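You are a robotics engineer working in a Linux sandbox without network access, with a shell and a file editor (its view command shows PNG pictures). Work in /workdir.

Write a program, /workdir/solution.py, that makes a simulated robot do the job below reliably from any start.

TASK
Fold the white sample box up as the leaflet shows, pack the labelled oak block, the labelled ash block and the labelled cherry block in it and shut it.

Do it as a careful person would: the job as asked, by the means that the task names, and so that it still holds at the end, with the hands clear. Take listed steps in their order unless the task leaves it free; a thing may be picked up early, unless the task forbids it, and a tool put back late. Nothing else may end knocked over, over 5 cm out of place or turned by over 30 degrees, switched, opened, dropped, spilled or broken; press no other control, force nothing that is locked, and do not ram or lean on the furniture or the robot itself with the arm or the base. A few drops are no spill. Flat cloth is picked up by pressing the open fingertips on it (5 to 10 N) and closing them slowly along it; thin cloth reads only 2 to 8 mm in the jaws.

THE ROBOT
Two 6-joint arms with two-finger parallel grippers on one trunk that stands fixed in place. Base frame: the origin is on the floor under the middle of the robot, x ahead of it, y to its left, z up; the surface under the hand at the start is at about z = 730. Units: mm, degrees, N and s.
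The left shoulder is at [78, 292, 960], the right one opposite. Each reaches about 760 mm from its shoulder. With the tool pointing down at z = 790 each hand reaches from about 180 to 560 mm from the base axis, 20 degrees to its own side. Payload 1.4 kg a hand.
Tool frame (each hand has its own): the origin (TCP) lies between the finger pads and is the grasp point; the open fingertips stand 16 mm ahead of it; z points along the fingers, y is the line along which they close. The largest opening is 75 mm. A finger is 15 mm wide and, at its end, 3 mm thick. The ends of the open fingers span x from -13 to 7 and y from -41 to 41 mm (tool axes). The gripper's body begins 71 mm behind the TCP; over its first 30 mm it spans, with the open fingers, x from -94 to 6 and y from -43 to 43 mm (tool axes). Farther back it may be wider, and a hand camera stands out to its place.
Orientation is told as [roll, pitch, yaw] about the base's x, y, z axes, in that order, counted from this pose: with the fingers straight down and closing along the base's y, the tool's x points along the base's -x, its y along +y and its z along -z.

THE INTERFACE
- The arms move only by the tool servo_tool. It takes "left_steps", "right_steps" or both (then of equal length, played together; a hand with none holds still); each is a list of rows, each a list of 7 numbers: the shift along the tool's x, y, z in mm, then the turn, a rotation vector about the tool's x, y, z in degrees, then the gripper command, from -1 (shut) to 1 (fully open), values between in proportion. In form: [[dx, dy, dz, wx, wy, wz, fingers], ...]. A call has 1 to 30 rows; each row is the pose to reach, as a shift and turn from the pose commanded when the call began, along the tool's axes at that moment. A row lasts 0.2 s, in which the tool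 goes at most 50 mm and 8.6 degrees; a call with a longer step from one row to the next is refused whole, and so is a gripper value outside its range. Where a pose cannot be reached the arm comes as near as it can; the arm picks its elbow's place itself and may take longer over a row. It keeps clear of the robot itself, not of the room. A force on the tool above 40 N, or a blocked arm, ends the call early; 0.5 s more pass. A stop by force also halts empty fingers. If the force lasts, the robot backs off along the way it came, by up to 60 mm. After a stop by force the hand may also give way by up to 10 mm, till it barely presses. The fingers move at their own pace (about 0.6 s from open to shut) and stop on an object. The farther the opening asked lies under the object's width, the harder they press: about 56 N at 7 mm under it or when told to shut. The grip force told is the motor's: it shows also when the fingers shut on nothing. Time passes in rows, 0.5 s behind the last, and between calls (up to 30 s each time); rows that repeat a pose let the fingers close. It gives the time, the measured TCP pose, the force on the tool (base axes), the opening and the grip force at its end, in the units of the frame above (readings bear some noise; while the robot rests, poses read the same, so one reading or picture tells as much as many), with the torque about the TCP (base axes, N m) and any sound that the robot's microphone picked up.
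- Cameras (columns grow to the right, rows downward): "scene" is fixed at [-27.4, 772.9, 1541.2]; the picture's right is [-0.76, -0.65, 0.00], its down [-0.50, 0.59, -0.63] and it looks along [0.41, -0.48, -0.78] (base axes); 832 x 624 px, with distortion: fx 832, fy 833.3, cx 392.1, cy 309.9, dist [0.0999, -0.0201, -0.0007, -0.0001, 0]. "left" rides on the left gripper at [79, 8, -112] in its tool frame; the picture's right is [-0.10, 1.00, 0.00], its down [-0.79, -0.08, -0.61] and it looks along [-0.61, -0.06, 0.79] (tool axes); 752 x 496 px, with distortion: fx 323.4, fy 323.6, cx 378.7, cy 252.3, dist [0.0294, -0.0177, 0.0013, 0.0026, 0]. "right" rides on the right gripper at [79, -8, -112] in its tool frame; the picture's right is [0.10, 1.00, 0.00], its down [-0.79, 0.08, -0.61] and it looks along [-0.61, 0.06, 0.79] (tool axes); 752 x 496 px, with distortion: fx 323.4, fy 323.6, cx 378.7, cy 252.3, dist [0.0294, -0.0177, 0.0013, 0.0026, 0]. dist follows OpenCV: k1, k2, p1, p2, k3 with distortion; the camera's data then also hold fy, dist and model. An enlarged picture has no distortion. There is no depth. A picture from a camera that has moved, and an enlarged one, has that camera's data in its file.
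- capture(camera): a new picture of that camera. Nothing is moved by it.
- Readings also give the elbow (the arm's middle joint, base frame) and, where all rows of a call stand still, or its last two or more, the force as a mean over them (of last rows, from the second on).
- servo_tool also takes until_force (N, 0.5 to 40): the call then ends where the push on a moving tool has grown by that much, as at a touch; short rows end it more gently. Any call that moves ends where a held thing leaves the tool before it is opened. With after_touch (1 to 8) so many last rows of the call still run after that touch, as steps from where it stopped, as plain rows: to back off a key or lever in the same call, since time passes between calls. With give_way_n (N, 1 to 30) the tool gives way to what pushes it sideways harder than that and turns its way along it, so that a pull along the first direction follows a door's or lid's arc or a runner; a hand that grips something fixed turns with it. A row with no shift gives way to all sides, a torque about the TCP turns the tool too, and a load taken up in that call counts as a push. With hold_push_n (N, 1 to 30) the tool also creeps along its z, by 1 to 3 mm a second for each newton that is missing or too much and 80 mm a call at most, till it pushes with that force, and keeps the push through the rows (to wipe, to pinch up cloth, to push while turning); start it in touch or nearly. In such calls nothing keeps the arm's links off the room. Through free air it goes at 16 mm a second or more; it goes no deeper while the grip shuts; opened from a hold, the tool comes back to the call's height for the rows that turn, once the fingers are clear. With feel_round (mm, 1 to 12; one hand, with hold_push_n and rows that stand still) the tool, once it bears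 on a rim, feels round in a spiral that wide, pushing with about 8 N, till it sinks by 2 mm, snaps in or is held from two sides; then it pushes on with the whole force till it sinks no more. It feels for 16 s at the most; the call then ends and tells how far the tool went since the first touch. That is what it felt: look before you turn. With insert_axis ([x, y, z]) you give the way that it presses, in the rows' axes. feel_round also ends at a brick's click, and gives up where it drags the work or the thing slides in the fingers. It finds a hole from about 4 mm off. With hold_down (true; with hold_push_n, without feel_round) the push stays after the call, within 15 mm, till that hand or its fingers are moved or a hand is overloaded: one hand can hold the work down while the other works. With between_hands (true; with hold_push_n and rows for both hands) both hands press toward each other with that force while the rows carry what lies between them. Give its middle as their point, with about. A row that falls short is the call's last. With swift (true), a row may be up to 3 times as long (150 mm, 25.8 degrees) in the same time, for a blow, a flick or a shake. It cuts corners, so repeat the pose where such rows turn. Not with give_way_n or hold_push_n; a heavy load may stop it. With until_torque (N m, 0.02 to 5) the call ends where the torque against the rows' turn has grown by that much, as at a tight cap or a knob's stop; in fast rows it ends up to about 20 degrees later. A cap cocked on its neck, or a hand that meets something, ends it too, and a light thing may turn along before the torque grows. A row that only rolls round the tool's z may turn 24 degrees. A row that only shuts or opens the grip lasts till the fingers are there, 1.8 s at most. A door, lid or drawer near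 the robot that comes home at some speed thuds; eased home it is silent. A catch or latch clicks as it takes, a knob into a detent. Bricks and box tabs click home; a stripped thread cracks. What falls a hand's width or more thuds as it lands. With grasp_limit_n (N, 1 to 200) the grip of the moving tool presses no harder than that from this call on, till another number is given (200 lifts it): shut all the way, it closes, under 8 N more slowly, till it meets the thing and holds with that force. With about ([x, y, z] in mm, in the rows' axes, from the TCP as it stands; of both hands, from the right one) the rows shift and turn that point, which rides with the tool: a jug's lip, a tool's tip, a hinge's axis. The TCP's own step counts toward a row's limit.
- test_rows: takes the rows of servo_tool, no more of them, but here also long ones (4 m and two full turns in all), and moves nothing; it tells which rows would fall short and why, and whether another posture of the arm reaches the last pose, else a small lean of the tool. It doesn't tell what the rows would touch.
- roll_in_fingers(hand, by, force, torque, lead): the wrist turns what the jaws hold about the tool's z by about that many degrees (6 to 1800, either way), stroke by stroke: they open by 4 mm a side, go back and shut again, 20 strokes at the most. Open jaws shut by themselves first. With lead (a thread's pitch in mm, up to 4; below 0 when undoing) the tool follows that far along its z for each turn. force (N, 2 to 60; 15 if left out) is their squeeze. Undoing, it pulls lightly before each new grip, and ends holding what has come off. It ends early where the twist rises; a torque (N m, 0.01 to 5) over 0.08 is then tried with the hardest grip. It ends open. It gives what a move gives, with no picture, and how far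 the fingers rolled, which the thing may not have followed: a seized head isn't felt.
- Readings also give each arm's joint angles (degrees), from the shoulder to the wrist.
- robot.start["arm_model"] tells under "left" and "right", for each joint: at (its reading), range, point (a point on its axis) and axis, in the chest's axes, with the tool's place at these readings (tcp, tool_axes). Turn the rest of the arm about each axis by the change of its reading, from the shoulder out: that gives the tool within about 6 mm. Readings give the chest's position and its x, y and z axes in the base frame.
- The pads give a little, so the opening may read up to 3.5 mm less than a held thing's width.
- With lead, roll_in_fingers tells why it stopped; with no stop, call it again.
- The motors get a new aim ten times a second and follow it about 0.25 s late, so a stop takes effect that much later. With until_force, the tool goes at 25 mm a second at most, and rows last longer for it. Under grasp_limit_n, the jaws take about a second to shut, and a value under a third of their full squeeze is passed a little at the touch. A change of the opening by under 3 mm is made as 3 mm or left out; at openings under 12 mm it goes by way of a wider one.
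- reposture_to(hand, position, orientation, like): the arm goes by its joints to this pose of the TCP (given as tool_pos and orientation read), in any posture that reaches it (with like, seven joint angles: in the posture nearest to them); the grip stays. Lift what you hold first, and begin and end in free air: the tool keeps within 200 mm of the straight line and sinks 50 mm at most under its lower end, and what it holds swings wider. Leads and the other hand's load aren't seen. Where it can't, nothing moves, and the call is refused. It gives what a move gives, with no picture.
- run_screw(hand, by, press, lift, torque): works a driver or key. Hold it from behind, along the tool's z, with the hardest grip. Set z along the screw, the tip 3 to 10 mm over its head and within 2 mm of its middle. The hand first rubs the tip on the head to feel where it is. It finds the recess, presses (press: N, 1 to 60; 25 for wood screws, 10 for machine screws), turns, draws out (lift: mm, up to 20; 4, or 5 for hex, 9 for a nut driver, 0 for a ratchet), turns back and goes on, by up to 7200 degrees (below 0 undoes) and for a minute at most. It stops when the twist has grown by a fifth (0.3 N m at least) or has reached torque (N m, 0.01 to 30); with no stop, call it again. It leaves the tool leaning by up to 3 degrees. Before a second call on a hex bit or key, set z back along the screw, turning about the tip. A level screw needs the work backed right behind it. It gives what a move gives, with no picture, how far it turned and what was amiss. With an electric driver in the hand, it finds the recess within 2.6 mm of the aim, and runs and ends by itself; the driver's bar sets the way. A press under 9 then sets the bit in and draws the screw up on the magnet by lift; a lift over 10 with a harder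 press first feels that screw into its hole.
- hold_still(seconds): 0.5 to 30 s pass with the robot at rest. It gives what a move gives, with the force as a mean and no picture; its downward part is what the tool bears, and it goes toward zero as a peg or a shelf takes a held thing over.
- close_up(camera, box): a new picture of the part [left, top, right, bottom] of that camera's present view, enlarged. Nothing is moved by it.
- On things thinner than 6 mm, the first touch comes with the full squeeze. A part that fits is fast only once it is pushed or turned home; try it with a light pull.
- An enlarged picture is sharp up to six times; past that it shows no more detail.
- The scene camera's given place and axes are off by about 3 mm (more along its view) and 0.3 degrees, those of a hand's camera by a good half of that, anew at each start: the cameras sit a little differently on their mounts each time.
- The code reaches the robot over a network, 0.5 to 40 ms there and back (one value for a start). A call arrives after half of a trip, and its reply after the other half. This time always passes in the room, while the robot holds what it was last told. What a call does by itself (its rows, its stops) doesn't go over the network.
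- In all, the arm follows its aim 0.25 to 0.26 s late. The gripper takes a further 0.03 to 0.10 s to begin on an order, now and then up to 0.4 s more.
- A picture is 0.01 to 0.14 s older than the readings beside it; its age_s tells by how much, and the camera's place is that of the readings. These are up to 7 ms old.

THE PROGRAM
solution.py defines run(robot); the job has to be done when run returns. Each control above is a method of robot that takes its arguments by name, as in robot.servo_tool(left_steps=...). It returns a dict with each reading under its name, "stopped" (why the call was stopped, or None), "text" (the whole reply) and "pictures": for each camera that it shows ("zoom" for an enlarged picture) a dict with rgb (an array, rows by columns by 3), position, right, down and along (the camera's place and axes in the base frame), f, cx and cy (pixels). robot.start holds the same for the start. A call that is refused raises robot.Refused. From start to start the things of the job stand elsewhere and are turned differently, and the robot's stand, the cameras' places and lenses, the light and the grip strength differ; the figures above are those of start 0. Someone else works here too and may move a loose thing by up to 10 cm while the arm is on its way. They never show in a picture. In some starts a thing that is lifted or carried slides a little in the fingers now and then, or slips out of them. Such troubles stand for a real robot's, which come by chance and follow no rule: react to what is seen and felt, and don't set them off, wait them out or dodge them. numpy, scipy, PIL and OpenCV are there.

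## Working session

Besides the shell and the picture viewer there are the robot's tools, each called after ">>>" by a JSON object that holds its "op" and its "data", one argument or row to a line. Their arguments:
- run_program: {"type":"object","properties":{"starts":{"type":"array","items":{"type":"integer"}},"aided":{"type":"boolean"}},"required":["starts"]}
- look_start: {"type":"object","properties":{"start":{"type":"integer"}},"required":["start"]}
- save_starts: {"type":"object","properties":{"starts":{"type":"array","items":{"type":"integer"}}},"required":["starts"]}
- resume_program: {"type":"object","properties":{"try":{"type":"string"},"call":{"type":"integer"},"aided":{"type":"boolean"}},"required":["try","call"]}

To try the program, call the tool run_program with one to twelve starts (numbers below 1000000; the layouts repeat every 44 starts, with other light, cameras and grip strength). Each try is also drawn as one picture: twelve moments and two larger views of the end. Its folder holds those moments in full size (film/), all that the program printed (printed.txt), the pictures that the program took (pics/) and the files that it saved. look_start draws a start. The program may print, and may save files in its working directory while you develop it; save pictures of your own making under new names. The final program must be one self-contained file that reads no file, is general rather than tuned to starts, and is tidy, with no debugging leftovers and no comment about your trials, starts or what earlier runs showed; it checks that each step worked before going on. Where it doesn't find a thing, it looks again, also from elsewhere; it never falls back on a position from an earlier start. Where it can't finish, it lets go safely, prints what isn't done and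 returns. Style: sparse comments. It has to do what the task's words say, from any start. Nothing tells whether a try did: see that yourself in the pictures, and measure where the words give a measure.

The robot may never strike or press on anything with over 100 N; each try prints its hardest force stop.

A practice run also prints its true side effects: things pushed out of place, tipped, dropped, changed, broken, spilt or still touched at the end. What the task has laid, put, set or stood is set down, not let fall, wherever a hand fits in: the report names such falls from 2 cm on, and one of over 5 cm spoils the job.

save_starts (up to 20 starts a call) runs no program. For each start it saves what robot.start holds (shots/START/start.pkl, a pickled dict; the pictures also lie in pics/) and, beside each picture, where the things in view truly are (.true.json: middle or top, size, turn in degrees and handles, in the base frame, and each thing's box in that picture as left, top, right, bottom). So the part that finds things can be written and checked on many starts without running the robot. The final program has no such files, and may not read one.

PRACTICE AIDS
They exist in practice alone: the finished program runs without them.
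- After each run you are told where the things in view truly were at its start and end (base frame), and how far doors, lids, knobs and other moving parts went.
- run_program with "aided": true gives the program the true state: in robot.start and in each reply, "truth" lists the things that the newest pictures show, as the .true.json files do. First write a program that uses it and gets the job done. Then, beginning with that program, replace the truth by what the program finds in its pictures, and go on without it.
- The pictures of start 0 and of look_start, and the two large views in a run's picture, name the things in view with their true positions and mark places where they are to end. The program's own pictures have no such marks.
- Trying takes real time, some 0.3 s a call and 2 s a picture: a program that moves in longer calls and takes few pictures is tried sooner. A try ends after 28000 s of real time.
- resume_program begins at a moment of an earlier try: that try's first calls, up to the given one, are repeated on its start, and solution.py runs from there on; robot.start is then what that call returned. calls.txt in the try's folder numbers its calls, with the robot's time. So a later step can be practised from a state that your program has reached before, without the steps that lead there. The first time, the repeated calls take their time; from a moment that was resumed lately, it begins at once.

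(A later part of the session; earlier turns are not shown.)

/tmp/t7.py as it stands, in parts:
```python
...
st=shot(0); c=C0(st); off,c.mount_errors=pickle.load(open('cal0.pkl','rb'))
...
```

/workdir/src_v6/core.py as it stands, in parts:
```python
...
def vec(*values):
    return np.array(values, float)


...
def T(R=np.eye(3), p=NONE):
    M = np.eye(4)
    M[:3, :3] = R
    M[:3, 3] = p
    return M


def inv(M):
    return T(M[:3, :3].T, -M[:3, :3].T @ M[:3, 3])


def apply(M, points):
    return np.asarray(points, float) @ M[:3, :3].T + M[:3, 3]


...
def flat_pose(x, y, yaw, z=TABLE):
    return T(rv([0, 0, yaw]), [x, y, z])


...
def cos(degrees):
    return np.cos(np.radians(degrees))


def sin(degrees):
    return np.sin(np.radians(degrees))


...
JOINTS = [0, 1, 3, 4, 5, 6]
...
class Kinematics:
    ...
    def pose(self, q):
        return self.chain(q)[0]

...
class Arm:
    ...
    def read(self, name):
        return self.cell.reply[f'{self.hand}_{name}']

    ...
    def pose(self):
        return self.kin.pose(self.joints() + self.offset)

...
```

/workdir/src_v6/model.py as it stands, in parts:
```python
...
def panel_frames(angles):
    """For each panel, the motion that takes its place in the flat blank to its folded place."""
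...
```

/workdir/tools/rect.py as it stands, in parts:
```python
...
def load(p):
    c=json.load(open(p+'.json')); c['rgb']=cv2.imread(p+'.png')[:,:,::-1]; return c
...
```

View /workdir/view/a.png

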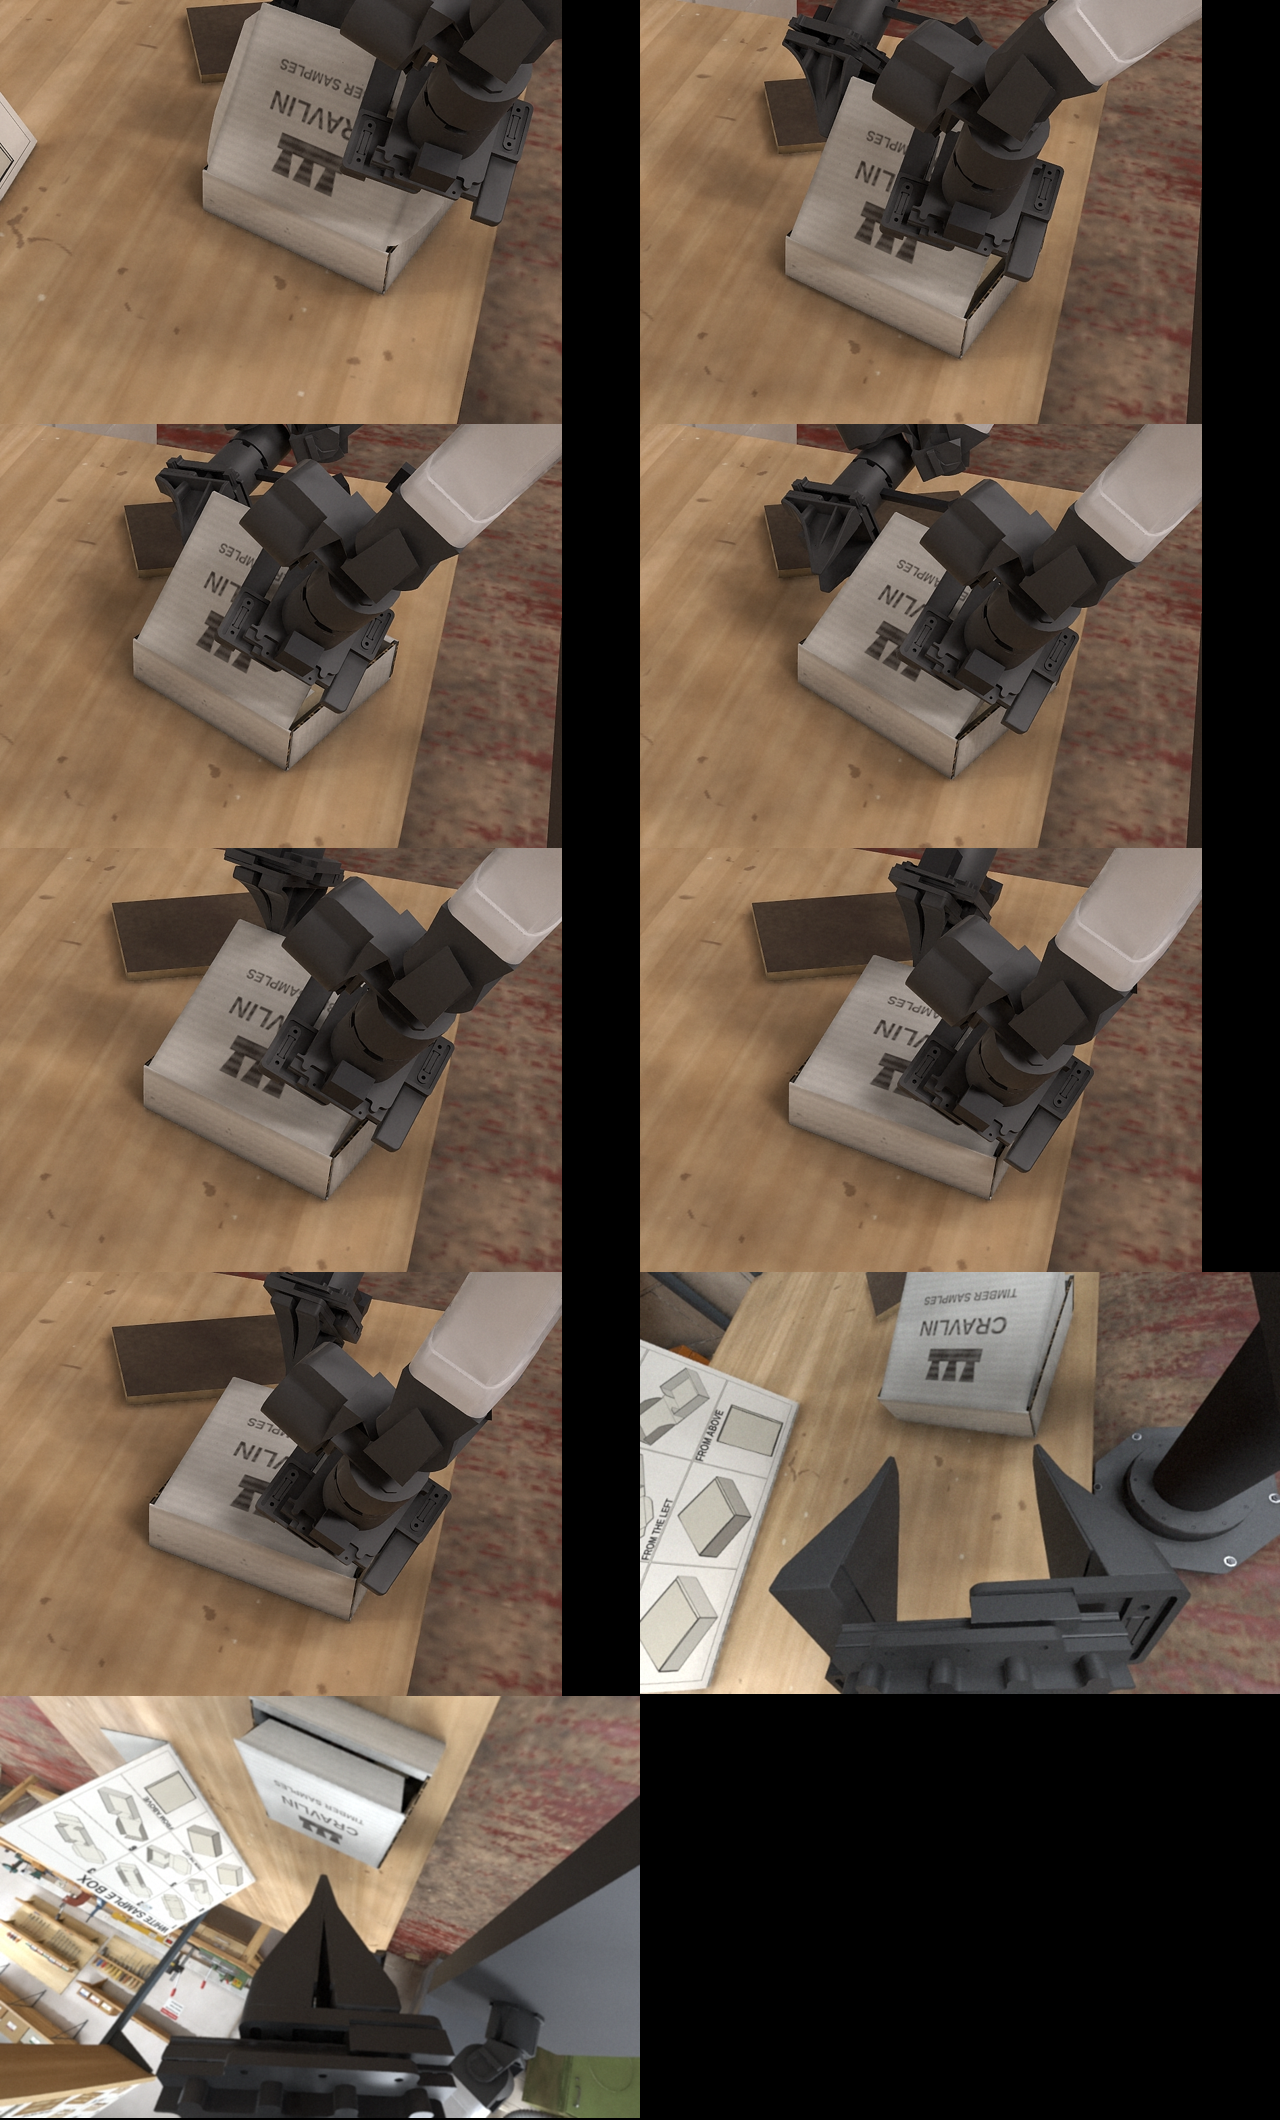

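```bash
cd /workdir; ls runs/089_start41 | head -20; python3 - <<'E'
import pickle,numpy as np
np.set_printoptions(suppress=True,precision=1,linewidth=200)
L=pickle.load(open('runs/089_start41/log.pkl','rb'))
for d in L:
    if 985<=d['n']<=1016 and 'right_tool_pos' in d and d['kind'].startswith(('servo','hold')):
        B=d['box']; f=lambda p:(B[:3,:3].T@(np.array(p)-B[:3,3]))
        print(d['n'],'R',f(d['right_tool_pos']),'lead',f(d['arms']['right']['sent'][:3,3])-f(d['right_tool_pos']),'F',B[:3,:3].T@d['right_force'],'| L',f(d['left_tool_pos']),'lead',f(d['arms']['left']['sent'][:3,3])-f(d['left_tool_pos']),'F',B[:3,:3].T@d['left_force'])
for d in L:
    if d['n']>=940 and d.get('truth'):
        b=[t for t in d['truth'] if t['name']=='white sample box']
        if b:
            b=b[0]; c,s=np.cos(np.radians(b['yaw'])),np.sin(np.radians(b['yaw'])); R=np.array([[c,s],[-s,c]])
            o=[(t['name'][9:12],R@(np.array(t['centre'][:2])-b['centre'][:2]),round(t['yaw']-b['yaw'])) for t in d['truth'] if 'block' in t['name']]
            if o: print(d['n'],b['centre'],*o)
E
```

```text
calls.txt
ck.pkl
film
film.png
log.pkl
log.txt
pics
printed.txt
solution.py
986 R [ 52.5 -59.5  45.1] lead [ -9.5 -16.5 -26.1] F [0.3 1.9 7.8] | L [-90.2 315.9  37. ] lead [ 0.3 -4.3 -6.4] F [-0.3  1.2  1.1]
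987 R [ 52.5 -59.6  45.1] lead [ -9.5 -16.4 -26.1] F [-0.2  2.3  7.9] | L [-86.5  35.7 149.9] lead [-3.9 -4.2 -2.2] F [2.5 2.5 1.5]
989 R [ 53.2 -59.9  48.1] lead [ 1.2 -0.1  4.8] F [ 1.8  3.2 -3.1] | L [-86.7  35.6 149.9] lead [-3.7 -4.  -2.2] F [2.2 1.7 0.8]
990 R [ 53.3 -59.8  48. ] lead [ 1.1 -0.1  4.9] F [ 0.5  1.5 -0.7] | L [-86.7  35.6 149.9] lead [-3.7 -4.  -2.2] F [3.5 2.7 0.1]
991 R [  57.  -148.9   86.5] lead [ 1.9 -1.8  5.3] F [ 6.6  8.9 -2.4] | L [-86.8  35.5 149.9] lead [-3.7 -3.9 -2.2] F [3.2 2.3 0.9]
992 R [133.9  19.9 151.8] lead [ 1.1  4.1 -5.5] F [-11.2  -8.4   1. ] | L [-86.9  35.3 149.8] lead [-3.5 -3.8 -2.1] F [3.  1.2 0.7]
993 R [133.6  21.1 149.3] lead [ 0.7  3.4 -5.3] F [-6.  -4.8  0.8] | L [-87.1  35.2 150.2] lead [-3.3 -3.6 -2.5] F [ 2.8  1.4 -0.2]
994 R [133.9  21.4 149. ] lead [-0.1  2.9 -6.1] F [-7.6 -7.7  0.5] | L [-87.1  35.1 150.2] lead [-3.4 -3.5 -2.5] F [3.  2.1 1.2]
995 R [117.4  19.8 140.4] lead [-0.5  2.7 11.5] F [ 8.4  5.4 -1.9] | L [-87.2  35.  150.2] lead [-3.3 -3.5 -2.5] F [2.6 2.5 1.2]
996 R [ 84.3  13.6 139.2] lead [-53.6   9.7   2.8] F [13.6  0.8 -1.2] | L [-56.5  34.2 141.6] lead [46.   6.4 27.9] F [-10.9   1.8   0.4]
998 R [ 97.3 -23.4 116.5] lead [-66.    4.8 -39.2] F [ 8.5 -6.4  7.6] | L [-23.9  20.8 123.1] lead [ 10.4 -12.2  -6.4] F [-12.1  11.8  13.6]
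1000 R [109.2 -13.9  93.8] lead [ 1.6 -2.2 -6.5] F [-2.  -0.1  2.5] | L [-64.9   4.8 105.8] lead [-16.8  -2.9  -7.8] F [ 4.5  2.6 -2. ]
1002 R [ 133.2 -105.   120. ] lead [-1.7 -1.6  6.4] F [ 5.   2.8 -4.2] | L [-65.2   4.9 105.3] lead [-16.5  -3.   -7.3] F [ 4.6  1.7 -1.5]
1003 R [ 42.2 -80.3 126.3] lead [ 0.9  3.2 -3.9] F [-6.4 -8.9  0.5] | L [-66.3   4.3 105.2] lead [-15.4  -2.3  -7.2] F [ 4.4  0.6 -0.2]
1004 R [ 41.5 -81.1 123.3] lead [-3.4 -1.9 -7.9] F [-0.7 -1.2  2. ] | L [-66.3   4.2 105.1] lead [-15.4  -2.2  -7.1] F [ 3.6  2.6 -0.8]
1005 R [ 39.6 -83.  123.8] lead [-1.7 -0.3  6.8] F [ 4.   4.3 -1.9] | L [-66.4   4.1 105.1] lead [-15.3  -2.2  -7.1] F [ 3.6  0.8 -0.5]
1006 R [ 40.3 -63.3 120.8] lead [-1.8 14.9  0.9] F [-3.3 -7.6  0. ] | L [-68.2   5.3 103.2] lead [-13.5  -3.3  -5.2] F [2.6 2.  0.7]
1008 R [ 38.6 -68.9  77.5] lead [-1.9  0.  -4.9] F [ 0.4 -0.7  1.1] | L [-74.6  -6.1  78.3] lead [-14.8   6.6 -28.6] F [-6.2  4.4 16.2]
1010 R [ 41.7 -94.3  81.7] lead [ 0.5 -1.1  5.8] F [ 3.4  3.5 -2.2] | L [-74.6  -6.2  78.3] lead [-14.9   6.7 -28.6] F [-6.1  4.2 16.3]
1011 R [ 41.7 -94.4  81.6] lead [ 0.5 -1.   5.9] F [ 3.7  4.2 -2.1] | L [-73.3  -8.5  77.9] lead [-24.7  12.2 -41.6] F [-5.9  5.4 19.9]
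1012 R [ 41.6 -94.9  81.4] lead [ 0.7 -0.6  6.1] F [ 2.7  3.  -2.1] | L [-73.2  -8.7  77.9] lead [-24.8  12.4 -41.6] F [-6.2  5.7 19.6]
1014 R [ 41.5 -95.1  81.5] lead [ 0.7 -0.4  6. ] F [ 2.5  3.1 -2. ] | L [-75.   -4.3 134.2] lead [3.5 0.8 6. ] F [-0.4  0.4 -2.6]
1015 R [ 41.6 -95.3  81.5] lead [ 0.7 -0.2  6. ] F [ 2.1  3.4 -2.1] | L [-137.   188.1  167.7] lead [1.  1.3 0.2] F [-0.6 -3.9 -0.3]
1016 R [ -73.3 -144.   249.7] lead [-2.1 -4.1 -0.8] F [2.9 4.  0.6] | L [-136.6  188.3  167.8] lead [0.6 1.1 0.1] F [-0.9 -4.3  0.6]
940 [426.0, 86.0, 731.0] ('oak', array([51.5,  5.4]), 90) ('ash', array([-55.1,   7.1]), 89) ('che', array([-1.4,  4.8]), 90)
941 [426.0, 86.0, 731.0] ('oak', array([51.5,  5.4]), 90) ('ash', array([-55.1,   7.1]), 89) ('che', array([-1.4,  4.8]), 90)
942 [426.0, 86.0, 731.0] ('oak', array([51.5,  5.4]), 90) ('ash', array([-55.1,   7.1]), 89) ('che', array([-1.4,  4.8]), 90)
943 [426.0, 86.0, 731.0] ('oak', array([51.5,  5.4]), 90) ('ash', array([-55.1,   7.1]), 89) ('che', array([-1.4,  4.8]), 90)
944 [426.0, 86.0, 731.0] ('oak', array([51.5,  5.4]), 90) ('ash', array([-55.1,   7.1]), 89) ('che', array([-1.4,  4.8]), 90)
945 [426.0, 86.0, 731.0] ('oak', array([51.5,  5.4]), 90) ('ash', array([-55.1,   7.1]), 89) ('che', array([-1.4,  4.8]), 90)
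946 [426.0, 86.0, 731.0] ('oak', array([51.5,  5.4]), 90) ('ash', array([-55.1,   7.1]), 89) ('che', array([-1.4,  4.8]), 90)
947 [426.0, 86.0, 731.0] ('oak', array([51.5,  5.4]), 90) ('ash', array([-55.1,   7.1]), 89) ('che', array([-1.4,  4.8]), 90)
948 [426.0, 86.0, 731.0] ('oak', array([51.5,  5.4]), 90) ('ash', array([-55.1,   7.1]), 89) ('che', array([-1.4,  4.8]), 90)
949 [426.0, 86.0, 731.0] ('oak', array([51.5,  5.4]), 90) ('ash', array([-55.1,   7.1]), 89) ('che', array([-1.4,  4.8]), 90)
950 [426.0, 86.0, 731.0] ('oak', array([51.5,  5.4]), 90) ('ash', array([-55.1,   7.1]), 89) ('che', array([-1.4,  4.8]), 90)
951 [426.0, 86.0, 731.0] ('oak', array([51.5,  5.4]), 90) ('ash', array([-55.1,   7.1]), 89) ('che', array([-1.4,  4.8]), 90)
952 [426.0, 86.0, 731.0] ('oak', array([51.5,  5.4]), 90) ('ash', array([-55.1,   7.1]), 89) ('che', array([-1.4,  4.8]), 90)
953 [426.0, 86.0, 731.0] ('oak', array([51.5,  5.4]), 89) ('ash', array([-55.1,   7.1]), 89) ('che', array([-1.4,  4.8]), 89)
954 [426.0, 86.0, 732.0] ('oak', array([51.5,  5.4]), 89) ('ash', array([-55.1,   7.1]), 89) ('che', array([-1.4,  4.8]), 89)
955 [426.0, 86.0, 732.0] ('oak', array([51.5,  5.4]), 89) ('ash', array([-55.1,   7.1]), 89) ('che', array([-1.4,  4.8]), 89)
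956 [426.0, 86.0, 732.0] ('oak', array([51.5,  5.4]), 89) ('ash', array([-55.1,   7.1]), 89) ('che', array([-1.4,  4.8]), 89)
957 [426.0, 86.0, 732.0] ('oak', array([51.5,  5.4]), 89) ('ash', array([-55.1,   7.1]), 89) ('che', array([-1.4,  4.8]), 89)
958 [426.0, 86.0, 732.0] ('oak', array([51.5,  5.4]), 89) ('ash', array([-55.1,   7.1]), 89) ('che', array([-1.4,  4.8]), 89)
959 [426.0, 86.0, 732.0] ('oak', array([51.5,  5.4]), 89) ('ash', array([-55.1,   7.1]), 89) ('che', array([-1.4,  4.8]), 89)
960 [426.0, 86.0, 732.0] ('oak', array([51.5,  5.4]), 89) ('ash', array([-55.1,   7.1]), 89) ('che', array([-1.4,  4.8]), 89)
961 [426.0, 86.0, 732.0] ('oak', array([52.4,  6.6]), 90) ('ash', array([-54.2,   6.4]), 90) ('che', array([-0.5,  5.1]), 90)
962 [426.0, 86.0, 732.0] ('oak', array([52.4,  6.6]), 90) ('ash', array([-54.2,   6.4]), 90) ('che', array([-0.5,  5.1]), 90)
963 [421.0, 81.0, 733.0] ('oak', array([51.9,  6.8]), 90) ('ash', array([-54.3,   7.1]), 89) ('che', array([-1.2,  4.9]), 90)
964 [421.0, 81.0, 733.0] ('oak', array([51.9,  6.8]), 90) ('ash', array([-54.3,   7.1]), 89) ('che', array([-1.2,  4.9]), 90)
965 [424.0, 82.0, 731.0] ('oak', array([52.2,  6.6]), 90) ('ash', array([-54.8,   6.1]), 90) ('che', array([-1.4,  4.8]), 90)
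966 [424.0, 82.0, 732.0] ('oak', array([52.2,  6.6]), 90) ('ash', array([-54.8,   6.1]), 90) ('che', array([-1.4,  4.8]), 90)
967 [424.0, 82.0, 731.0] ('oak', array([52.2,  6.6]), 90) ('ash', array([-54.8,   6.1]), 90) ('che', array([-1.4,  4.8]), 90)
968 [424.0, 82.0, 731.0] ('oak', array([52.2,  6.6]), 90) ('ash', array([-54.8,   6.1]), 90) ('che', array([-1.4,  4.8]), 90)
969 [424.0, 82.0, 731.0] ('oak', array([52.2,  6.6]), 90) ('ash', array([-54.8,   6.1]), 90) ('che', array([-1.4,  4.8]), 90)
970 [424.0, 82.0, 731.0] ('oak', array([52.2,  6.6]), 90) ('ash', array([-54.8,   6.1]), 90) ('che', array([-1.4,  4.8]), 90)
971 [424.0, 82.0, 731.0] ('oak', array([52.2,  6.6]), 90) ('ash', array([-54.8,   6.1]), 90) ('che', array([-1.4,  4.8]), 90)
972 [424.0, 82.0, 731.0] ('oak', array([52.2,  6.6]), 90) ('ash', array([-54.8,   6.1]), 90) ('che', array([-1.4,  4.8]), 90)
973 [424.0, 82.0, 731.0] ('oak', array([52.2,  6.6]), 90) ('ash', array([-54.8,   6.1]), 90) ('che', array([-1.4,  4.8]), 90)
974 [424.0, 82.0, 731.0] ('oak', array([52.2,  6.6]), 90) ('ash', array([-54.8,   6.1]), 90) ('che', array([-1.4,  4.8]), 90)
975 [424.0, 82.0, 731.0] ('oak', array([52.2,  6.6]), 90) ('ash', array([-54.8,   6.1]), 90) ('che', array([-1.4,  4.8]), 90)
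976 [424.0, 82.0, 731.0] ('oak', array([52.2,  6.6]), 90) ('ash', array([-54.8,   6.1]), 90) ('che', array([-1.4,  4.8]), 90)
977 [424.0, 82.0, 731.0] ('oak', array([52.2,  6.6]), 90) ('ash', array([-54.8,   6.1]), 90) ('che', array([-1.4,  4.8]), 90)
978 [424.0, 82.0, 731.0] ('oak', array([52.2,  6.6]), 90) ('ash', array([-54.8,   6.1]), 90) ('che', array([-1.4,  4.8]), 90)
979 [424.0, 82.0, 731.0] ('oak', array([52.2,  6.6]), 90) ('ash', array([-54.8,   6.1]), 90) ('che', array([-1.4,  4.8]), 90)
980 [424.0, 82.0, 731.0] ('oak', array([52.2,  6.6]), 90) ('ash', array([-54.8,   6.1]), 90) ('che', array([-1.4,  4.8]), 90)
981 [424.0, 82.0, 731.0] ('oak', array([51.9,  7.6]), 90) ('ash', array([-54.8,   6.1]), 90) ('che', array([-1.4,  4.8]), 90)
982 [424.0, 82.0, 731.0] ('oak', array([52.2,  6.6]), 90) ('ash', array([-54.8,   6.1]), 90) ('che', array([-1.4,  4.8]), 90)
983 [424.0, 82.0, 731.0] ('oak', array([52.2,  6.6]), 90) ('ash', array([-54.8,   6.1]), 90) ('che', array([-1.4,  4.8]), 90)
984 [424.0, 82.0, 731.0] ('oak', array([52.2,  6.6]), 90) ('ash', array([-54.8,   6.1]), 90) ('che', array([-1.4,  4.8]), 90)
985 [424.0, 82.0, 731.0] ('oak', array([52.2,  6.6]), 90) ('ash', array([-54.8,   6.1]), 90) ('che', array([-1.4,  4.8]), 90)
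986 [424.0, 82.0, 731.0] ('oak', array([52.2,  6.6]), 90) ('ash', array([-54.8,   6.1]), 90) ('che', array([-1.4,  4.8]), 90)
987 [424.0, 82.0, 732.0] ('oak', array([52.2,  6.6]), 90) ('ash', array([-54.8,   6.1]), 90) ('che', array([-1.4,  4.8]), 90)
988 [424.0, 82.0, 732.0] ('oak', array([52.2,  6.6]), 90) ('ash', array([-54.8,   6.1]), 90) ('che', array([-1.4,  4.8]), 90)
989 [424.0, 82.0, 732.0] ('oak', array([52.3,  5.7]), 89) ('ash', array([-54.4,   6.1]), 89) ('che', array([-1.3,  4.8]), 89)
990 [424.0, 82.0, 731.0] ('oak', array([52.3,  5.7]), 89) ('ash', array([-54.4,   6.1]), 89) ('che', array([-1.3,  4.8]), 89)
991 [424.0, 81.0, 732.0] ('oak', array([52. ,  6.7]), 90) ('ash', array([-54.7,   7.1]), 89) ('che', array([-1.3,  4.8]), 90)
992 [423.0, 81.0, 731.0] ('oak', array([52. ,  6.7]), 90) ('ash', array([-54.4,   6.1]), 89) ('che', array([-0.3,  5.1]), 90)
993 [423.0, 81.0, 731.0] ('oak', array([52. ,  6.7]), 90) ('ash', array([-54.4,   6.1]), 89) ('che', array([-0.3,  5.1]), 90)
994 [423.0, 81.0, 731.0] ('oak', array([52. ,  6.7]), 90) ('ash', array([-54.4,   6.1]), 89) ('che', array([-0.3,  5.1]), 90)
995 [423.0, 81.0, 731.0] ('oak', array([52. ,  6.7]), 90) ('ash', array([-54.4,   6.1]), 90) ('che', array([-1.3,  4.8]), 90)
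996 [419.0, 81.0, 733.0] ('oak', array([52.3,  5.7]), 89) ('ash', array([-54.7,   7.1]), 89) ('che', array([-1.3,  4.8]), 89)
997 [419.0, 81.0, 733.0] ('oak', array([52.3,  5.7]), 89) ('ash', array([-54.7,   7.1]), 89) ('che', array([-1.3,  4.8]), 89)
998 [435.0, 68.0, 731.0] ('oak', array([52.2,  5.7]), 90) ('ash', array([-54.8,   5.1]), 90) ('che', array([-1.6,  3.7]), 90)
999 [435.0, 68.0, 731.0] ('oak', array([52.2,  5.7]), 90) ('ash', array([-54.8,   5.1]), 90) ('che', array([-1.6,  3.7]), 90)
1000 [409.0, 70.0, 731.0] ('oak', array([51.6,  5.3]), 90) ('ash', array([-55.3,   5.1]), 90) ('che', array([-1.7,  3.6]), 90)
1001 [409.0, 70.0, 731.0] ('oak', array([51.6,  5.3]), 90) ('ash', array([-55.3,   5.1]), 90) ('che', array([-1.7,  3.6]), 90)
1002 [409.0, 70.0, 731.0] ('oak', array([51.6,  5.3]), 90) ('ash', array([-56.2,   4.7]), 90) ('che', array([-1.7,  3.6]), 90)
1003 [408.0, 70.0, 731.0] ('oak', array([52.6,  4.8]), 89) ('ash', array([-54.8,   5.1]), 89) ('che', array([-1.6,  3.7]), 89)
1004 [408.0, 70.0, 731.0] ('oak', array([52.6,  4.8]), 89) ('ash', array([-54.8,   5.1]), 89) ('che', array([-1.6,  3.7]), 89)
1005 [408.0, 70.0, 731.0] ('oak', array([52.6,  4.8]), 89) ('ash', array([-54.8,   5.1]), 89) ('che', array([-1.6,  3.7]), 89)
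1006 [412.0, 76.0, 731.0] ('oak', array([51.3,  4. ]), 89) ('ash', array([-56.3,   4.9]), 89) ('che', array([-2.2,  3.5]), 89)
1007 [412.0, 76.0, 731.0] ('oak', array([51.3,  4. ]), 89) ('ash', array([-56.3,   4.9]), 89) ('che', array([-2.2,  3.5]), 89)
1008 [408.0, 79.0, 731.0] ('oak', array([50.9,  4.9]), 89) ('ash', array([-55.6,   4.4]), 89) ('che', array([-2.7,  3.6]), 89)
1009 [408.0, 79.0, 731.0] ('oak', array([50.9,  4.9]), 89) ('ash', array([-55.6,   4.4]), 89) ('che', array([-2.7,  3.6]), 89)
1010 [408.0, 79.0, 731.0] ('oak', array([50.9,  4.9]), 89) ('ash', array([-55.6,   4.4]), 89) ('che', array([-2.7,  3.6]), 89)
1011 [409.0, 76.0, 731.0] ('oak', array([50.9,  4.9]), 90) ('ash', array([-55.6,   4.4]), 89) ('che', array([-2.7,  3.6]), 89)
1012 [409.0, 76.0, 731.0] ('oak', array([50.9,  4.9]), 90) ('ash', array([-55.6,   4.4]), 89) ('che', array([-2.7,  3.6]), 89)
1013 [409.0, 76.0, 731.0] ('oak', array([50.9,  4.9]), 90) ('ash', array([-55.6,   4.4]), 89) ('che', array([-2.7,  3.6]), 89)
1014 [409.0, 76.0, 731.0] ('oak', array([50.9,  4.9]), 89) ('ash', array([-55.6,   4.4]), 89) ('che', array([-2.7,  3.6]), 89)
1015 [409.0, 76.0, 731.0] ('oak', array([50.9,  4.9]), 89) ('ash', array([-55.6,   4.4]), 89) ('che', array([-2.7,  3.6]), 89)
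1016 [409.0, 76.0, 731.0] ('oak', array([50.9,  4.9]), 89) ('ash', array([-55.6,   4.4]), 89) ('che', array([-2.7,  3.6]), 89)
1017 [409.0, 76.0, 731.0] ('oak', array([50.9,  4.9]), 89) ('ash', array([-55.6,   4.4]), 89) ('che', array([-2.7,  3.6]), 89)
1018 [409.0, 76.0, 731.0] ('oak', array([50.9,  4.9]), 89) ('ash', array([-55.6,   4.4]), 89) ('che', array([-2.7,  3.6]), 89)
1019 [409.0, 76.0, 731.0] ('oak', array([50.9,  4.9]), 89) ('ash', array([-55.6,   4.4]), 89) ('che', array([-2.7,  3.6]), 89)
1020 [409.0, 76.0, 731.0] ('oak', array([50.9,  4.9]), 89) ('ash', array([-55.6,   4.4]), 89) ('che', array([-2.7,  3.6]), 89)
1021 [409.0, 76.0, 731.0] ('oak', array([50.9,  4.9]), 89) ('ash', array([-55.6,   4.4]), 89) ('che', array([-2.7,  3.6]), 89)
1022 [409.0, 76.0, 731.0] ('oak', array([50.9,  4.9]), 89) ('ash', array([-55.6,   4.4]), 89) ('che', array([-2.7,  3.6]), 89)
1023 [409.0, 76.0, 731.0] ('oak', array([50.9,  4.9]), 89) ('ash', array([-55.6,   4.4]), 89) ('che', array([-2.7,  3.6]), 89)
1024 [409.0, 76.0, 731.0] ('oak', array([50.9,  4.9]), 89) ('ash', array([-55.6,   4.4]), 89) ('che', array([-2.7,  3.6]), 89)
1025 [409.0, 76.0, 731.0] ('oak', array([50.9,  4.9]), 89) ('ash', array([-55.6,   4.4]), 89) ('che', array([-2.7,  3.6]), 89)
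1026 [409.0, 76.0, 731.0] ('oak', array([50.9,  4.9]), 89) ('ash', array([-55.6,   4.4]), 89) ('che', array([-2.7,  3.6]), 89)
1027 [409.0, 76.0, 731.0] ('oak', array([50.9,  4.9]), 89) ('ash', array([-55.6,   4.4]), 89) ('che', array([-2.7,  3.6]), 89)
1028 [409.0, 76.0, 731.0] ('oak', array([50.9,  4.9]), 89) ('ash', array([-55.6,   4.4]), 89) ('che', array([-2.7,  3.6]), 89)
1029 [409.0, 76.0, 731.0] ('oak', array([50.9,  4.9]), 89) ('ash', array([-55.6,   4.4]), 89) ('che', array([-2.7,  3.6]), 89)
1030 [409.0, 76.0, 731.0] ('oak', array([50.9,  4.9]), 89) ('ash', array([-55.6,   4.4]), 89) ('che', array([-2.7,  3.6]), 89)
1031 [409.0, 76.0, 731.0] ('ash', array([-55.6,   4.4]), 89) ('che', array([-2.7,  3.6]), 89)
1037 [409.0, 76.0, 731.0] ('oak', array([50.9,  4.9]), 89) ('ash', array([-55.6,   4.4]), 89) ('che', array([-2.7,  3.6]), 89)
1038 [409.0, 76.0, 731.0] ('oak', array([50.9,  4.9]), 89) ('ash', array([-55.6,   4.4]), 89) ('che', array([-2.7,  3.6]), 89)
1039 [409.0, 76.0, 731.0] ('oak', array([50.9,  4.9]), 89) ('ash', array([-55.6,   4.4]), 89) ('che', array([-2.7,  3.6]), 89)
1040 [409.0, 76.0, 731.0] ('oak', array([50.9,  4.9]), 89) ('ash', array([-55.6,   4.4]), 89) ('che', array([-2.7,  3.6]), 89)
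1041 [409.0, 76.0, 731.0] ('oak', array([50.9,  4.9]), 89) ('ash', array([-55.6,   4.4]), 89) ('che', array([-2.7,  3.6]), 89)
```

```bash
cd /workdir; cat tools/env.py | head -30; cat > tools/lidtips.py <<'E'
# lidtips.py run : fingertips in the true lid frame at the Push's stages
import sys,re,pickle,glob,os,numpy as np
os.makedirs('/tmp/x',exist_ok=True); os.chdir('/tmp/x')
exec(''.join(''.join(l for l in open(f'/workdir/src/{f}.py') if not l.rstrip().endswith('#D')) for f in 'core model plan see find cell place fold pack lid'.split()))
np.set_printoptions(suppress=True,precision=0,linewidth=200)
TN={'back wall':'back','lid':'lid','lid flap':'tuck','left lid wing':'wing-','right lid wing':'wing+'}
for d in sorted(glob.glob(f'/workdir/runs/{sys.argv[1]}_start*')):
    log=open(d+'/log.txt').read()
    if 'squeezed' not in log: continue
    L={r['n']:r for r in pickle.load(open(d+'/log.pkl','rb'))}; st=pickle.load(open(d+'/ck.pkl','rb'))['start']
    kin={h:Kinematics(st['arm_model'][h],vec(0,0,round(st['chest position'][2]))) for h in('left','right')}
    def truth(n):
        t=L[n]['truth']; b=[x for x in t if x['name']=='white sample box'][0]
        return flat_pose(*b['centre'][:2],b['yaw']),{TN[x['name'][17:]]:x['now'] for x in t if x['name'][17:] in TN}
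    print(d[-12:]); n0=None
    for m in re.finditer(r'^(\d+) +(124|squeezed|154|loose) ',log,re.M):
        n=int(m[1]); B,a=truth(n)
        if m[2]=='124': n0=n-3; B0=truth(n0)[0]
        r=L[n-1]; est=L[n0+1]['box']@inv(B0)@B; lid=est@panel_frames(a)['lid']@T(p=(0,134.7,0)); o=[]
        for h in('left','right'):
            P=inv(lid)@kin[h].pose(np.array(r[h+'_joint angles'])[JOINTS]+r['arms'][h]['offset']); w=r[h+'_opening']/2
            o+=[h[0],*apply(P,[(7,w,16),(7,-w,16)])]
        if m[2]!='124' or 1: print('  ',m[2].ljust(8),*o,{k:round(v) for k,v in a.items() if k!='tuck'})
E
python3 tools/lidtips.py 089 | grep -v -E "  (124|loose)"
```

```text
# offline planning helpers: exec(open('tools/env.py').read()); c=cell_for(layout)
import pickle,os,sys,time
os.chdir('/tmp'); exec(open('/workdir/solution.py').read()); LOG=sys.stdout; LAY=pickle.load(open('/workdir/layouts.pkl','rb'))
def cell_for(i,free=False):
    class R: start=pickle.load(open(f'/workdir/shots/{i}/start.pkl','rb'))
    c=Cell(R()); L=LAY[i]; E=L['edge']; c.box=L['box']; c.table_edge=E[0,3]+(E[1,3]-150)*np.tan(np.radians(yaw_of(E)))
    c.obstacles={} if free else {'leaflet':leaflet_block(L['leaflet']),'board':(L['board'],vec(-70,-125,-12),vec(70,125,30))}
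    return c
/089_start10
   squeezed l [-85. 104.  23.] [-15. 107.  -3.] r [81. 99. 13.] [74. 92. 33.] {'wing+': 111, 'wing-': 105, 'lid': 31, 'back': 90}
   154      l [-84.  -9. 170.] [-15.  18. 174.] r [ 76.  -0. 164.] [ 69. -20. 159.] {'wing+': 121, 'wing-': 108, 'lid': 60}
/089_start14
   squeezed l [-84. 103.  26.] [-14. 104.   1.] r [84. 95. 16.] [77. 90. 36.] {'wing+': 105, 'wing-': 110, 'lid': 32, 'back': 90}
   154      l [-83.  -6. 171.] [-14.  21. 171.] r [ 81.   0. 162.] [ 75. -20. 158.] {'wing+': 111, 'wing-': 111, 'lid': 63}
/089_start16
   squeezed l [-34.  87. 172.] [ 30. 121. 159.] r [ 36.  66. 141.] [ 29.  49. 153.] {'wing+': 59, 'lid': 62, 'back': 7, 'wing-': 60}
   154      l [-33.  32. 177.] [ 30.  72. 176.] r [ 38.  17. 156.] [ 31.  -3. 160.] {'back': 7, 'lid': 62, 'wing-': 60}
   squeezed l [-25.  85. 180.] [ 39. 121. 168.] r [ 34.  64. 140.] [ 28.  47. 152.] {'wing+': 59, 'back': 7, 'lid': 62}
   154      l [-29.  28. 187.] [ 33.  68. 185.] r [ 37.  16. 154.] [ 30.  -4. 159.] {'back': 7, 'lid': 62, 'wing+': 59}
   squeezed l [-25.  86. 178.] [ 38. 122. 166.] r [ 35.  62. 145.] [ 28.  45. 156.] {'wing+': 59, 'back': 8, 'lid': 62}
   154      l [-29.  29. 185.] [ 33.  70. 183.] r [ 35.  15. 159.] [ 29.  -5. 163.] {'back': 8, 'lid': 62, 'wing+': 59}
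   squeezed l [-65. 175.  72.] [  1. 181.  39.] r [ 77. 149.  54.] [ 72. 148.  75.] {'wing+': 59, 'lid': 114, 'wing-': 58}
   154      l [-68. 191.  70.] [ -1. 197.  39.] r [ 76. 146.  50.] [ 71. 145.  71.] {'wing+': 9, 'lid': 130, 'wing-': 8}
   squeezed l [-33. 120. 153.] [ 30. 151. 133.] r [ 37.  92. 126.] [ 31.  81. 143.] {'lid': 74, 'wing+': 27, 'wing-': 37, 'back': 8}
   154      l [-35.  65. 171.] [ 28. 103. 161.] r [ 35.  44. 147.] [ 28.  29. 160.] {'lid': 74, 'back': 8, 'wing-': 37}
   squeezed l [-29. 124. 151.] [ 34. 155. 130.] r [ 36.  96. 128.] [ 30.  80. 141.] {'lid': 74, 'wing+': 27, 'wing-': 37, 'back': 8}
   154      l [-33.  67. 171.] [ 29. 104. 160.] r [ 41.  61. 154.] [ 35.  41. 158.] {'lid': 74, 'back': 8, 'wing-': 37}
/089_start19
   squeezed l [-84. 105.  23.] [-14. 108.  -2.] r [83. 95. 13.] [76. 92. 34.] {'wing+': 109, 'wing-': 109, 'lid': 31, 'back': 90}
   154      l [-83.  -7. 173.] [-14.  20. 175.] r [ 83.   0. 161.] [ 75. -21. 161.] {'wing+': 109, 'wing-': 110, 'lid': 61}
/089_start23
   squeezed l [-81. 111.  28.] [-12. 110.   0.] r [87. 96. 17.] [80. 95. 38.] {'wing+': 101, 'wing-': 112, 'lid': 44, 'back': 81}
   154      l [-81.   4. 177.] [-12.  33. 174.] r [ 81.  10. 158.] [ 75. -11. 161.] {'wing+': 114, 'wing-': 114, 'lid': 66}
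/089_start26
   squeezed l [-84. 109.  23.] [-14. 113.  -2.] r [81. 93. 18.] [74. 90. 38.] {'wing+': 116, 'wing-': 109, 'lid': 30, 'back': 90}
   154      l [-84. -10. 177.] [-15.  17. 182.] r [ 79. -10. 159.] [ 72. -30. 158.] {'wing+': 117, 'wing-': 110, 'lid': 57}
s/089_start3
   squeezed l [-77. 103.  23.] [ -7. 106.  -3.] r [85. 95. 17.] [79. 88. 37.] {'wing+': 104, 'wing-': 108, 'lid': 29, 'back': 90}
   154      l [-77. -10. 168.] [ -8.  17. 173.] r [ 71. -17. 161.] [ 64. -36. 155.] {'wing+': 126, 'wing-': 110, 'lid': 58}
/089_start34
   squeezed l [-80. 106.  20.] [-10. 109.  -5.] r [83. 92. 15.] [76. 90. 35.] {'wing+': 110, 'wing-': 107, 'lid': 32, 'back': 90}
   154      l [-80.  -5. 171.] [-11.  22. 173.] r [ 81.   0. 157.] [ 74. -21. 158.] {'wing+': 109, 'wing-': 110, 'lid': 61}
/089_start41
   squeezed l [-82. 106.  21.] [-12. 104.  -5.] r [ 94. 101.   9.] [86. 97. 30.] {'wing+': 78, 'wing-': 108, 'lid': 37, 'back': 90}
   154      l [-65.  99.  41.] [ -3. 103.   0.] r [92. 98. 18.] [86. 85. 38.] {'wing+': 81, 'wing-': 125, 'lid': 42, 'back': 91}
s/089_start5
   squeezed l [-77. 172.  70.] [ -8. 177.  40.] r [ 74. 150.  56.] [ 67. 146.  76.] {'wing+': 57, 'lid': 114, 'wing-': 58}
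   154      l [-78. 186.  77.] [-11. 195.  47.] r [ 73. 145.  57.] [ 66. 137.  77.] {'wing+': 8, 'lid': 128, 'wing-': 8}
   squeezed l [-31. 120. 157.] [ 34. 150. 138.] r [ 35.  92. 125.] [ 28.  77. 141.] {'lid': 75, 'wing+': 26, 'back': 8}
   154      l [-28.  70. 176.] [ 34. 109. 166.] r [ 38.  50. 149.] [ 31.  31. 157.] {'back': 8, 'lid': 75, 'wing+': 26}
   squeezed l [-33.  78. 181.] [ 31. 113. 170.] r [ 35.  56. 146.] [ 29.  40. 160.] {'back': 7, 'wing+': 26, 'lid': 60}
   154      l [-33.  20. 183.] [ 29.  60. 183.] r [ 35.   3. 155.] [ 28. -16. 164.] {'back': 7, 'lid': 60, 'wing-': 33}
   squeezed l [-31.  77. 183.] [ 33. 112. 172.] r [ 37.  57. 146.] [ 31.  41. 160.] {'back': 7, 'wing+': 26, 'lid': 60}
   154      l [-33.  20. 185.] [ 30.  60. 186.] r [ 36.   6. 155.] [ 29. -14. 164.] {'back': 7, 'lid': 60, 'wing+': 26}
```

```bash
cd /workdir; cat tools/blockset.py | head -30; python3 tools/brief.py 089_start11 380 | cut -c1-330 | head -30
```

```text
# offline: rebuilds the views in which blocks were looked for: exec(...); for run,p,cell,view,truth in block_views('085')
import glob,json,types
exec(open('/workdir/tools/env.py').read())
from PIL import Image
def block_views(RUN,most=99):
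    for d in sorted(glob.glob(f'/workdir/runs/{RUN}_start*')):
        L=pickle.load(open(d+'/log.pkl','rb')); st=pickle.load(open(d+'/ck.pkl','rb'))['start']
        fs=sorted((f for f in glob.glob(d+'/pics/*.png') if not f.split('/')[-1].startswith('000')),key=lambda f:int(f.split('/')[-1].split('_')[0]))
        ps=sorted({int(m) for m in re.findall(r'blocks p(\d+)',open(d+'/log.txt').read())})[:most]
        c=Cell(types.SimpleNamespace(start=st)); last=None; blocks={}
        for r in L:
            if 'left_opening' in r and not r['kind'].startswith(('capture','close')): last=r
            if r['kind'].startswith(('capture','close')):
                for t in r.get('truth') or []:
                    if 'block' in t['name']: blocks[t['name'][9:-6]]=t
            if r['kind']=='capture right' and r['pic'] in ps:
                c.reply=last; c.mount_errors=r['mount']
                for h,a in c.arms.items(): a.offset=r['arms'][h]['offset']
                f=fs[r['pic']-1]; P=json.load(open(f[:-3]+'json')); P['rgb']=np.array(Image.open(f).convert('RGB'))
                yield d.split('/')[-1],r['pic'],c,View(c,'right',P),dict(blocks)
> fe-~75 side-~83 
382 == raising the front wall t677 cpu59 wall755 
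382 FrontPinch inner L [-15,1,0,33] s11 at [399 126 0] pinch 23 12.5; shut 51.8 11.7; slid 45.8 3.1; top 42.6 10.6 p114 top=6 inner=28; > inner~9 
407 Raise front R [0,1,10,14] s23 at [404 129 -0] edge 30.7 2.7; up 14.4 1.6 p122 front=21 top=12 inner=26; grasp 1.9 58.5 p123 front=23 top=15 inner=37; lifted 1.9 58 p124 side-=78 front=50 top=6 fe-=78 side+=79 inner=21 fe+=78; grasp 2.2 46.9 p125 side-=76 front=59 top=-3 fe-=80 side+=77 inner=4 fe+=80; stood 2.2 47 p126 front
454 == locking the front wall t795 cpu64 wall896 
454 Wall side+ L [0,-1,0] s26 at [406 130 0] wall 1.9 58.1; > side+~82 BAD side+:83/77 
471 Wall side- L [0,-1,0] s28 at [402 131 0] wall 2.2 57.7; > side-~83 
488 carry left side- (0, -1, 0) 28 1 wall 1.9 57.8; > side+~82 side-~82 
508 Roll front R [-40,1,20,12] s16 at [395 125 19] step p151 side-=79 front=51 fe-=79 side+=80 fe+=80; step p152 front=60 fe-=81 fe+=82; step p153 side-=77 front=70 fe-=84 fe+=84; step p154 front=81 fe-=87 fe+=87; step p155 front=90 top=6 fe-=90 inner=40 fe+=90; step p156 front=92 top=11 fe-=98 side+=78 inner=53 fe+=99; wipe 0 5
585 carry left side+ (35, -1, 0) 26 1 wall 1.9 57.9; > side+~82 side-~82 BAD front:74/52 inner:33/59 
604 Roll front R [-20,1,20,12] s16 at [355 199 36] step p185 side-=77 front=64 top=14 side+=79 inner=71; step p186 front=59 top=12 inner=60; step p187 front=57; step p188 fe-=79; step p189; step p190 inner=62; wipe 0 53.1 0 p191 top=15 inner=74; wipe 3 53.4 1.4 p192 front=44 top=18 fe-=74 inner=90 fe+=76; wipe 1 45.8 2.7 p193 si
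702 carry left side+ (0, -1, 0) 28 1 wall 2.2 58.6; > side+~83 side-~80 
722 Raise front R [0,1,10,14] s23 at [327 174 18] edge 30.4 0.4; up 14.4 0.1 p220 front=31 top=11 side+=82 inner=88; grasp 2.6 57.5 p221 front=10 top=9 inner=74; lifted 1.9 58 p222 front=42 top=5 inner=34; grasp 0 15.6 p223 front=24 inner=54; TROUBLE the front wall is not in the jaws p224 > front~13 inner~62 
762 Raise front R [0,1,10,14] s12 at [326 173 18] edge 30.4 0.5; up 14.4 0.3 p232 front=26 top=10 inner=81; grasp 2.2 57.5 p233 front=13 top=6 inner=59; lifted 1.9 58 p234 front=45 top=4 inner=28; grasp 0 11.7 p235 front=24 top=6 inner=54; TROUBLE the front wall is not in the jaws p236 > front~21 inner~61 
797 Raise front R [-15,1,10,14] s16 at [328 173 17] edge 30.1 0.5; up 14.1 0.4 p244 front=33 top=10 inner=79; grasp 2.2 58.2 p245 front=18 top=8 inner=59; lifted 1.6 58.6 p246 front=42 top=5 inner=32; grasp 0 0 p247 front=24 inner=54; TROUBLE the front wall is not in the jaws p248 > front~12 inner~61 
835 Raise front R [-15,1,10,14] s10 at [327 172 17] edge 30.4 0.4; up 13.4 0.6 p256 front=25 top=9 inner=77; grasp 2.2 58.1 p257 front=17 top=6 inner=53; lifted 1.9 58 p258 front=44 top=4 inner=27; grasp 0 11.4 p259 front=24 top=6 inner=51; TROUBLE the front wall is not in the jaws p260 > front~12 inner~56 
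874 Raise front R [0,1,10,14] s4 at [325 179 16] edge 30.7 0.3; up 13.4 0.3 p268 front=23 top=9 inner=75; grasp 2.2 58.1 p269 front=16 top=6 inner=53; lifted 1.9 58 p270 front=49 top=4 inner=23; grasp 0 7.1 p271 front=24 top=7 inner=60; TROUBLE the front wall is not in the jaws p272 > front~31 inner~50 BAD front:31/15 inner:51/6
913 carry left side+ (0, -1, 0) 28 1 wall 2.2 57.7; !! w 1 (row 1: the arm can't take that pose from this postur > side+~82 side-~71 BAD front:28/13 inner:40/65 side+:83/67 
934 Raise front R [15,1,0,14] s17 at [321 102 18] edge 29.8 0.4; up 13.8 0.1 p285 front=29 top=10 side+=84 inner=76; grasp 3.2 58 p286 front=19 inner=71; lifted 1.9 50.5 p287 front=42 top=5 side+=81 inner=34; grasp 0 13.8 p288 front=24 top=7 inner=49; TROUBLE the front wall is not in the jaws p289 > front~11 inner~56 p293 
978 END t1533 cpu203 wall1971 mem455
```

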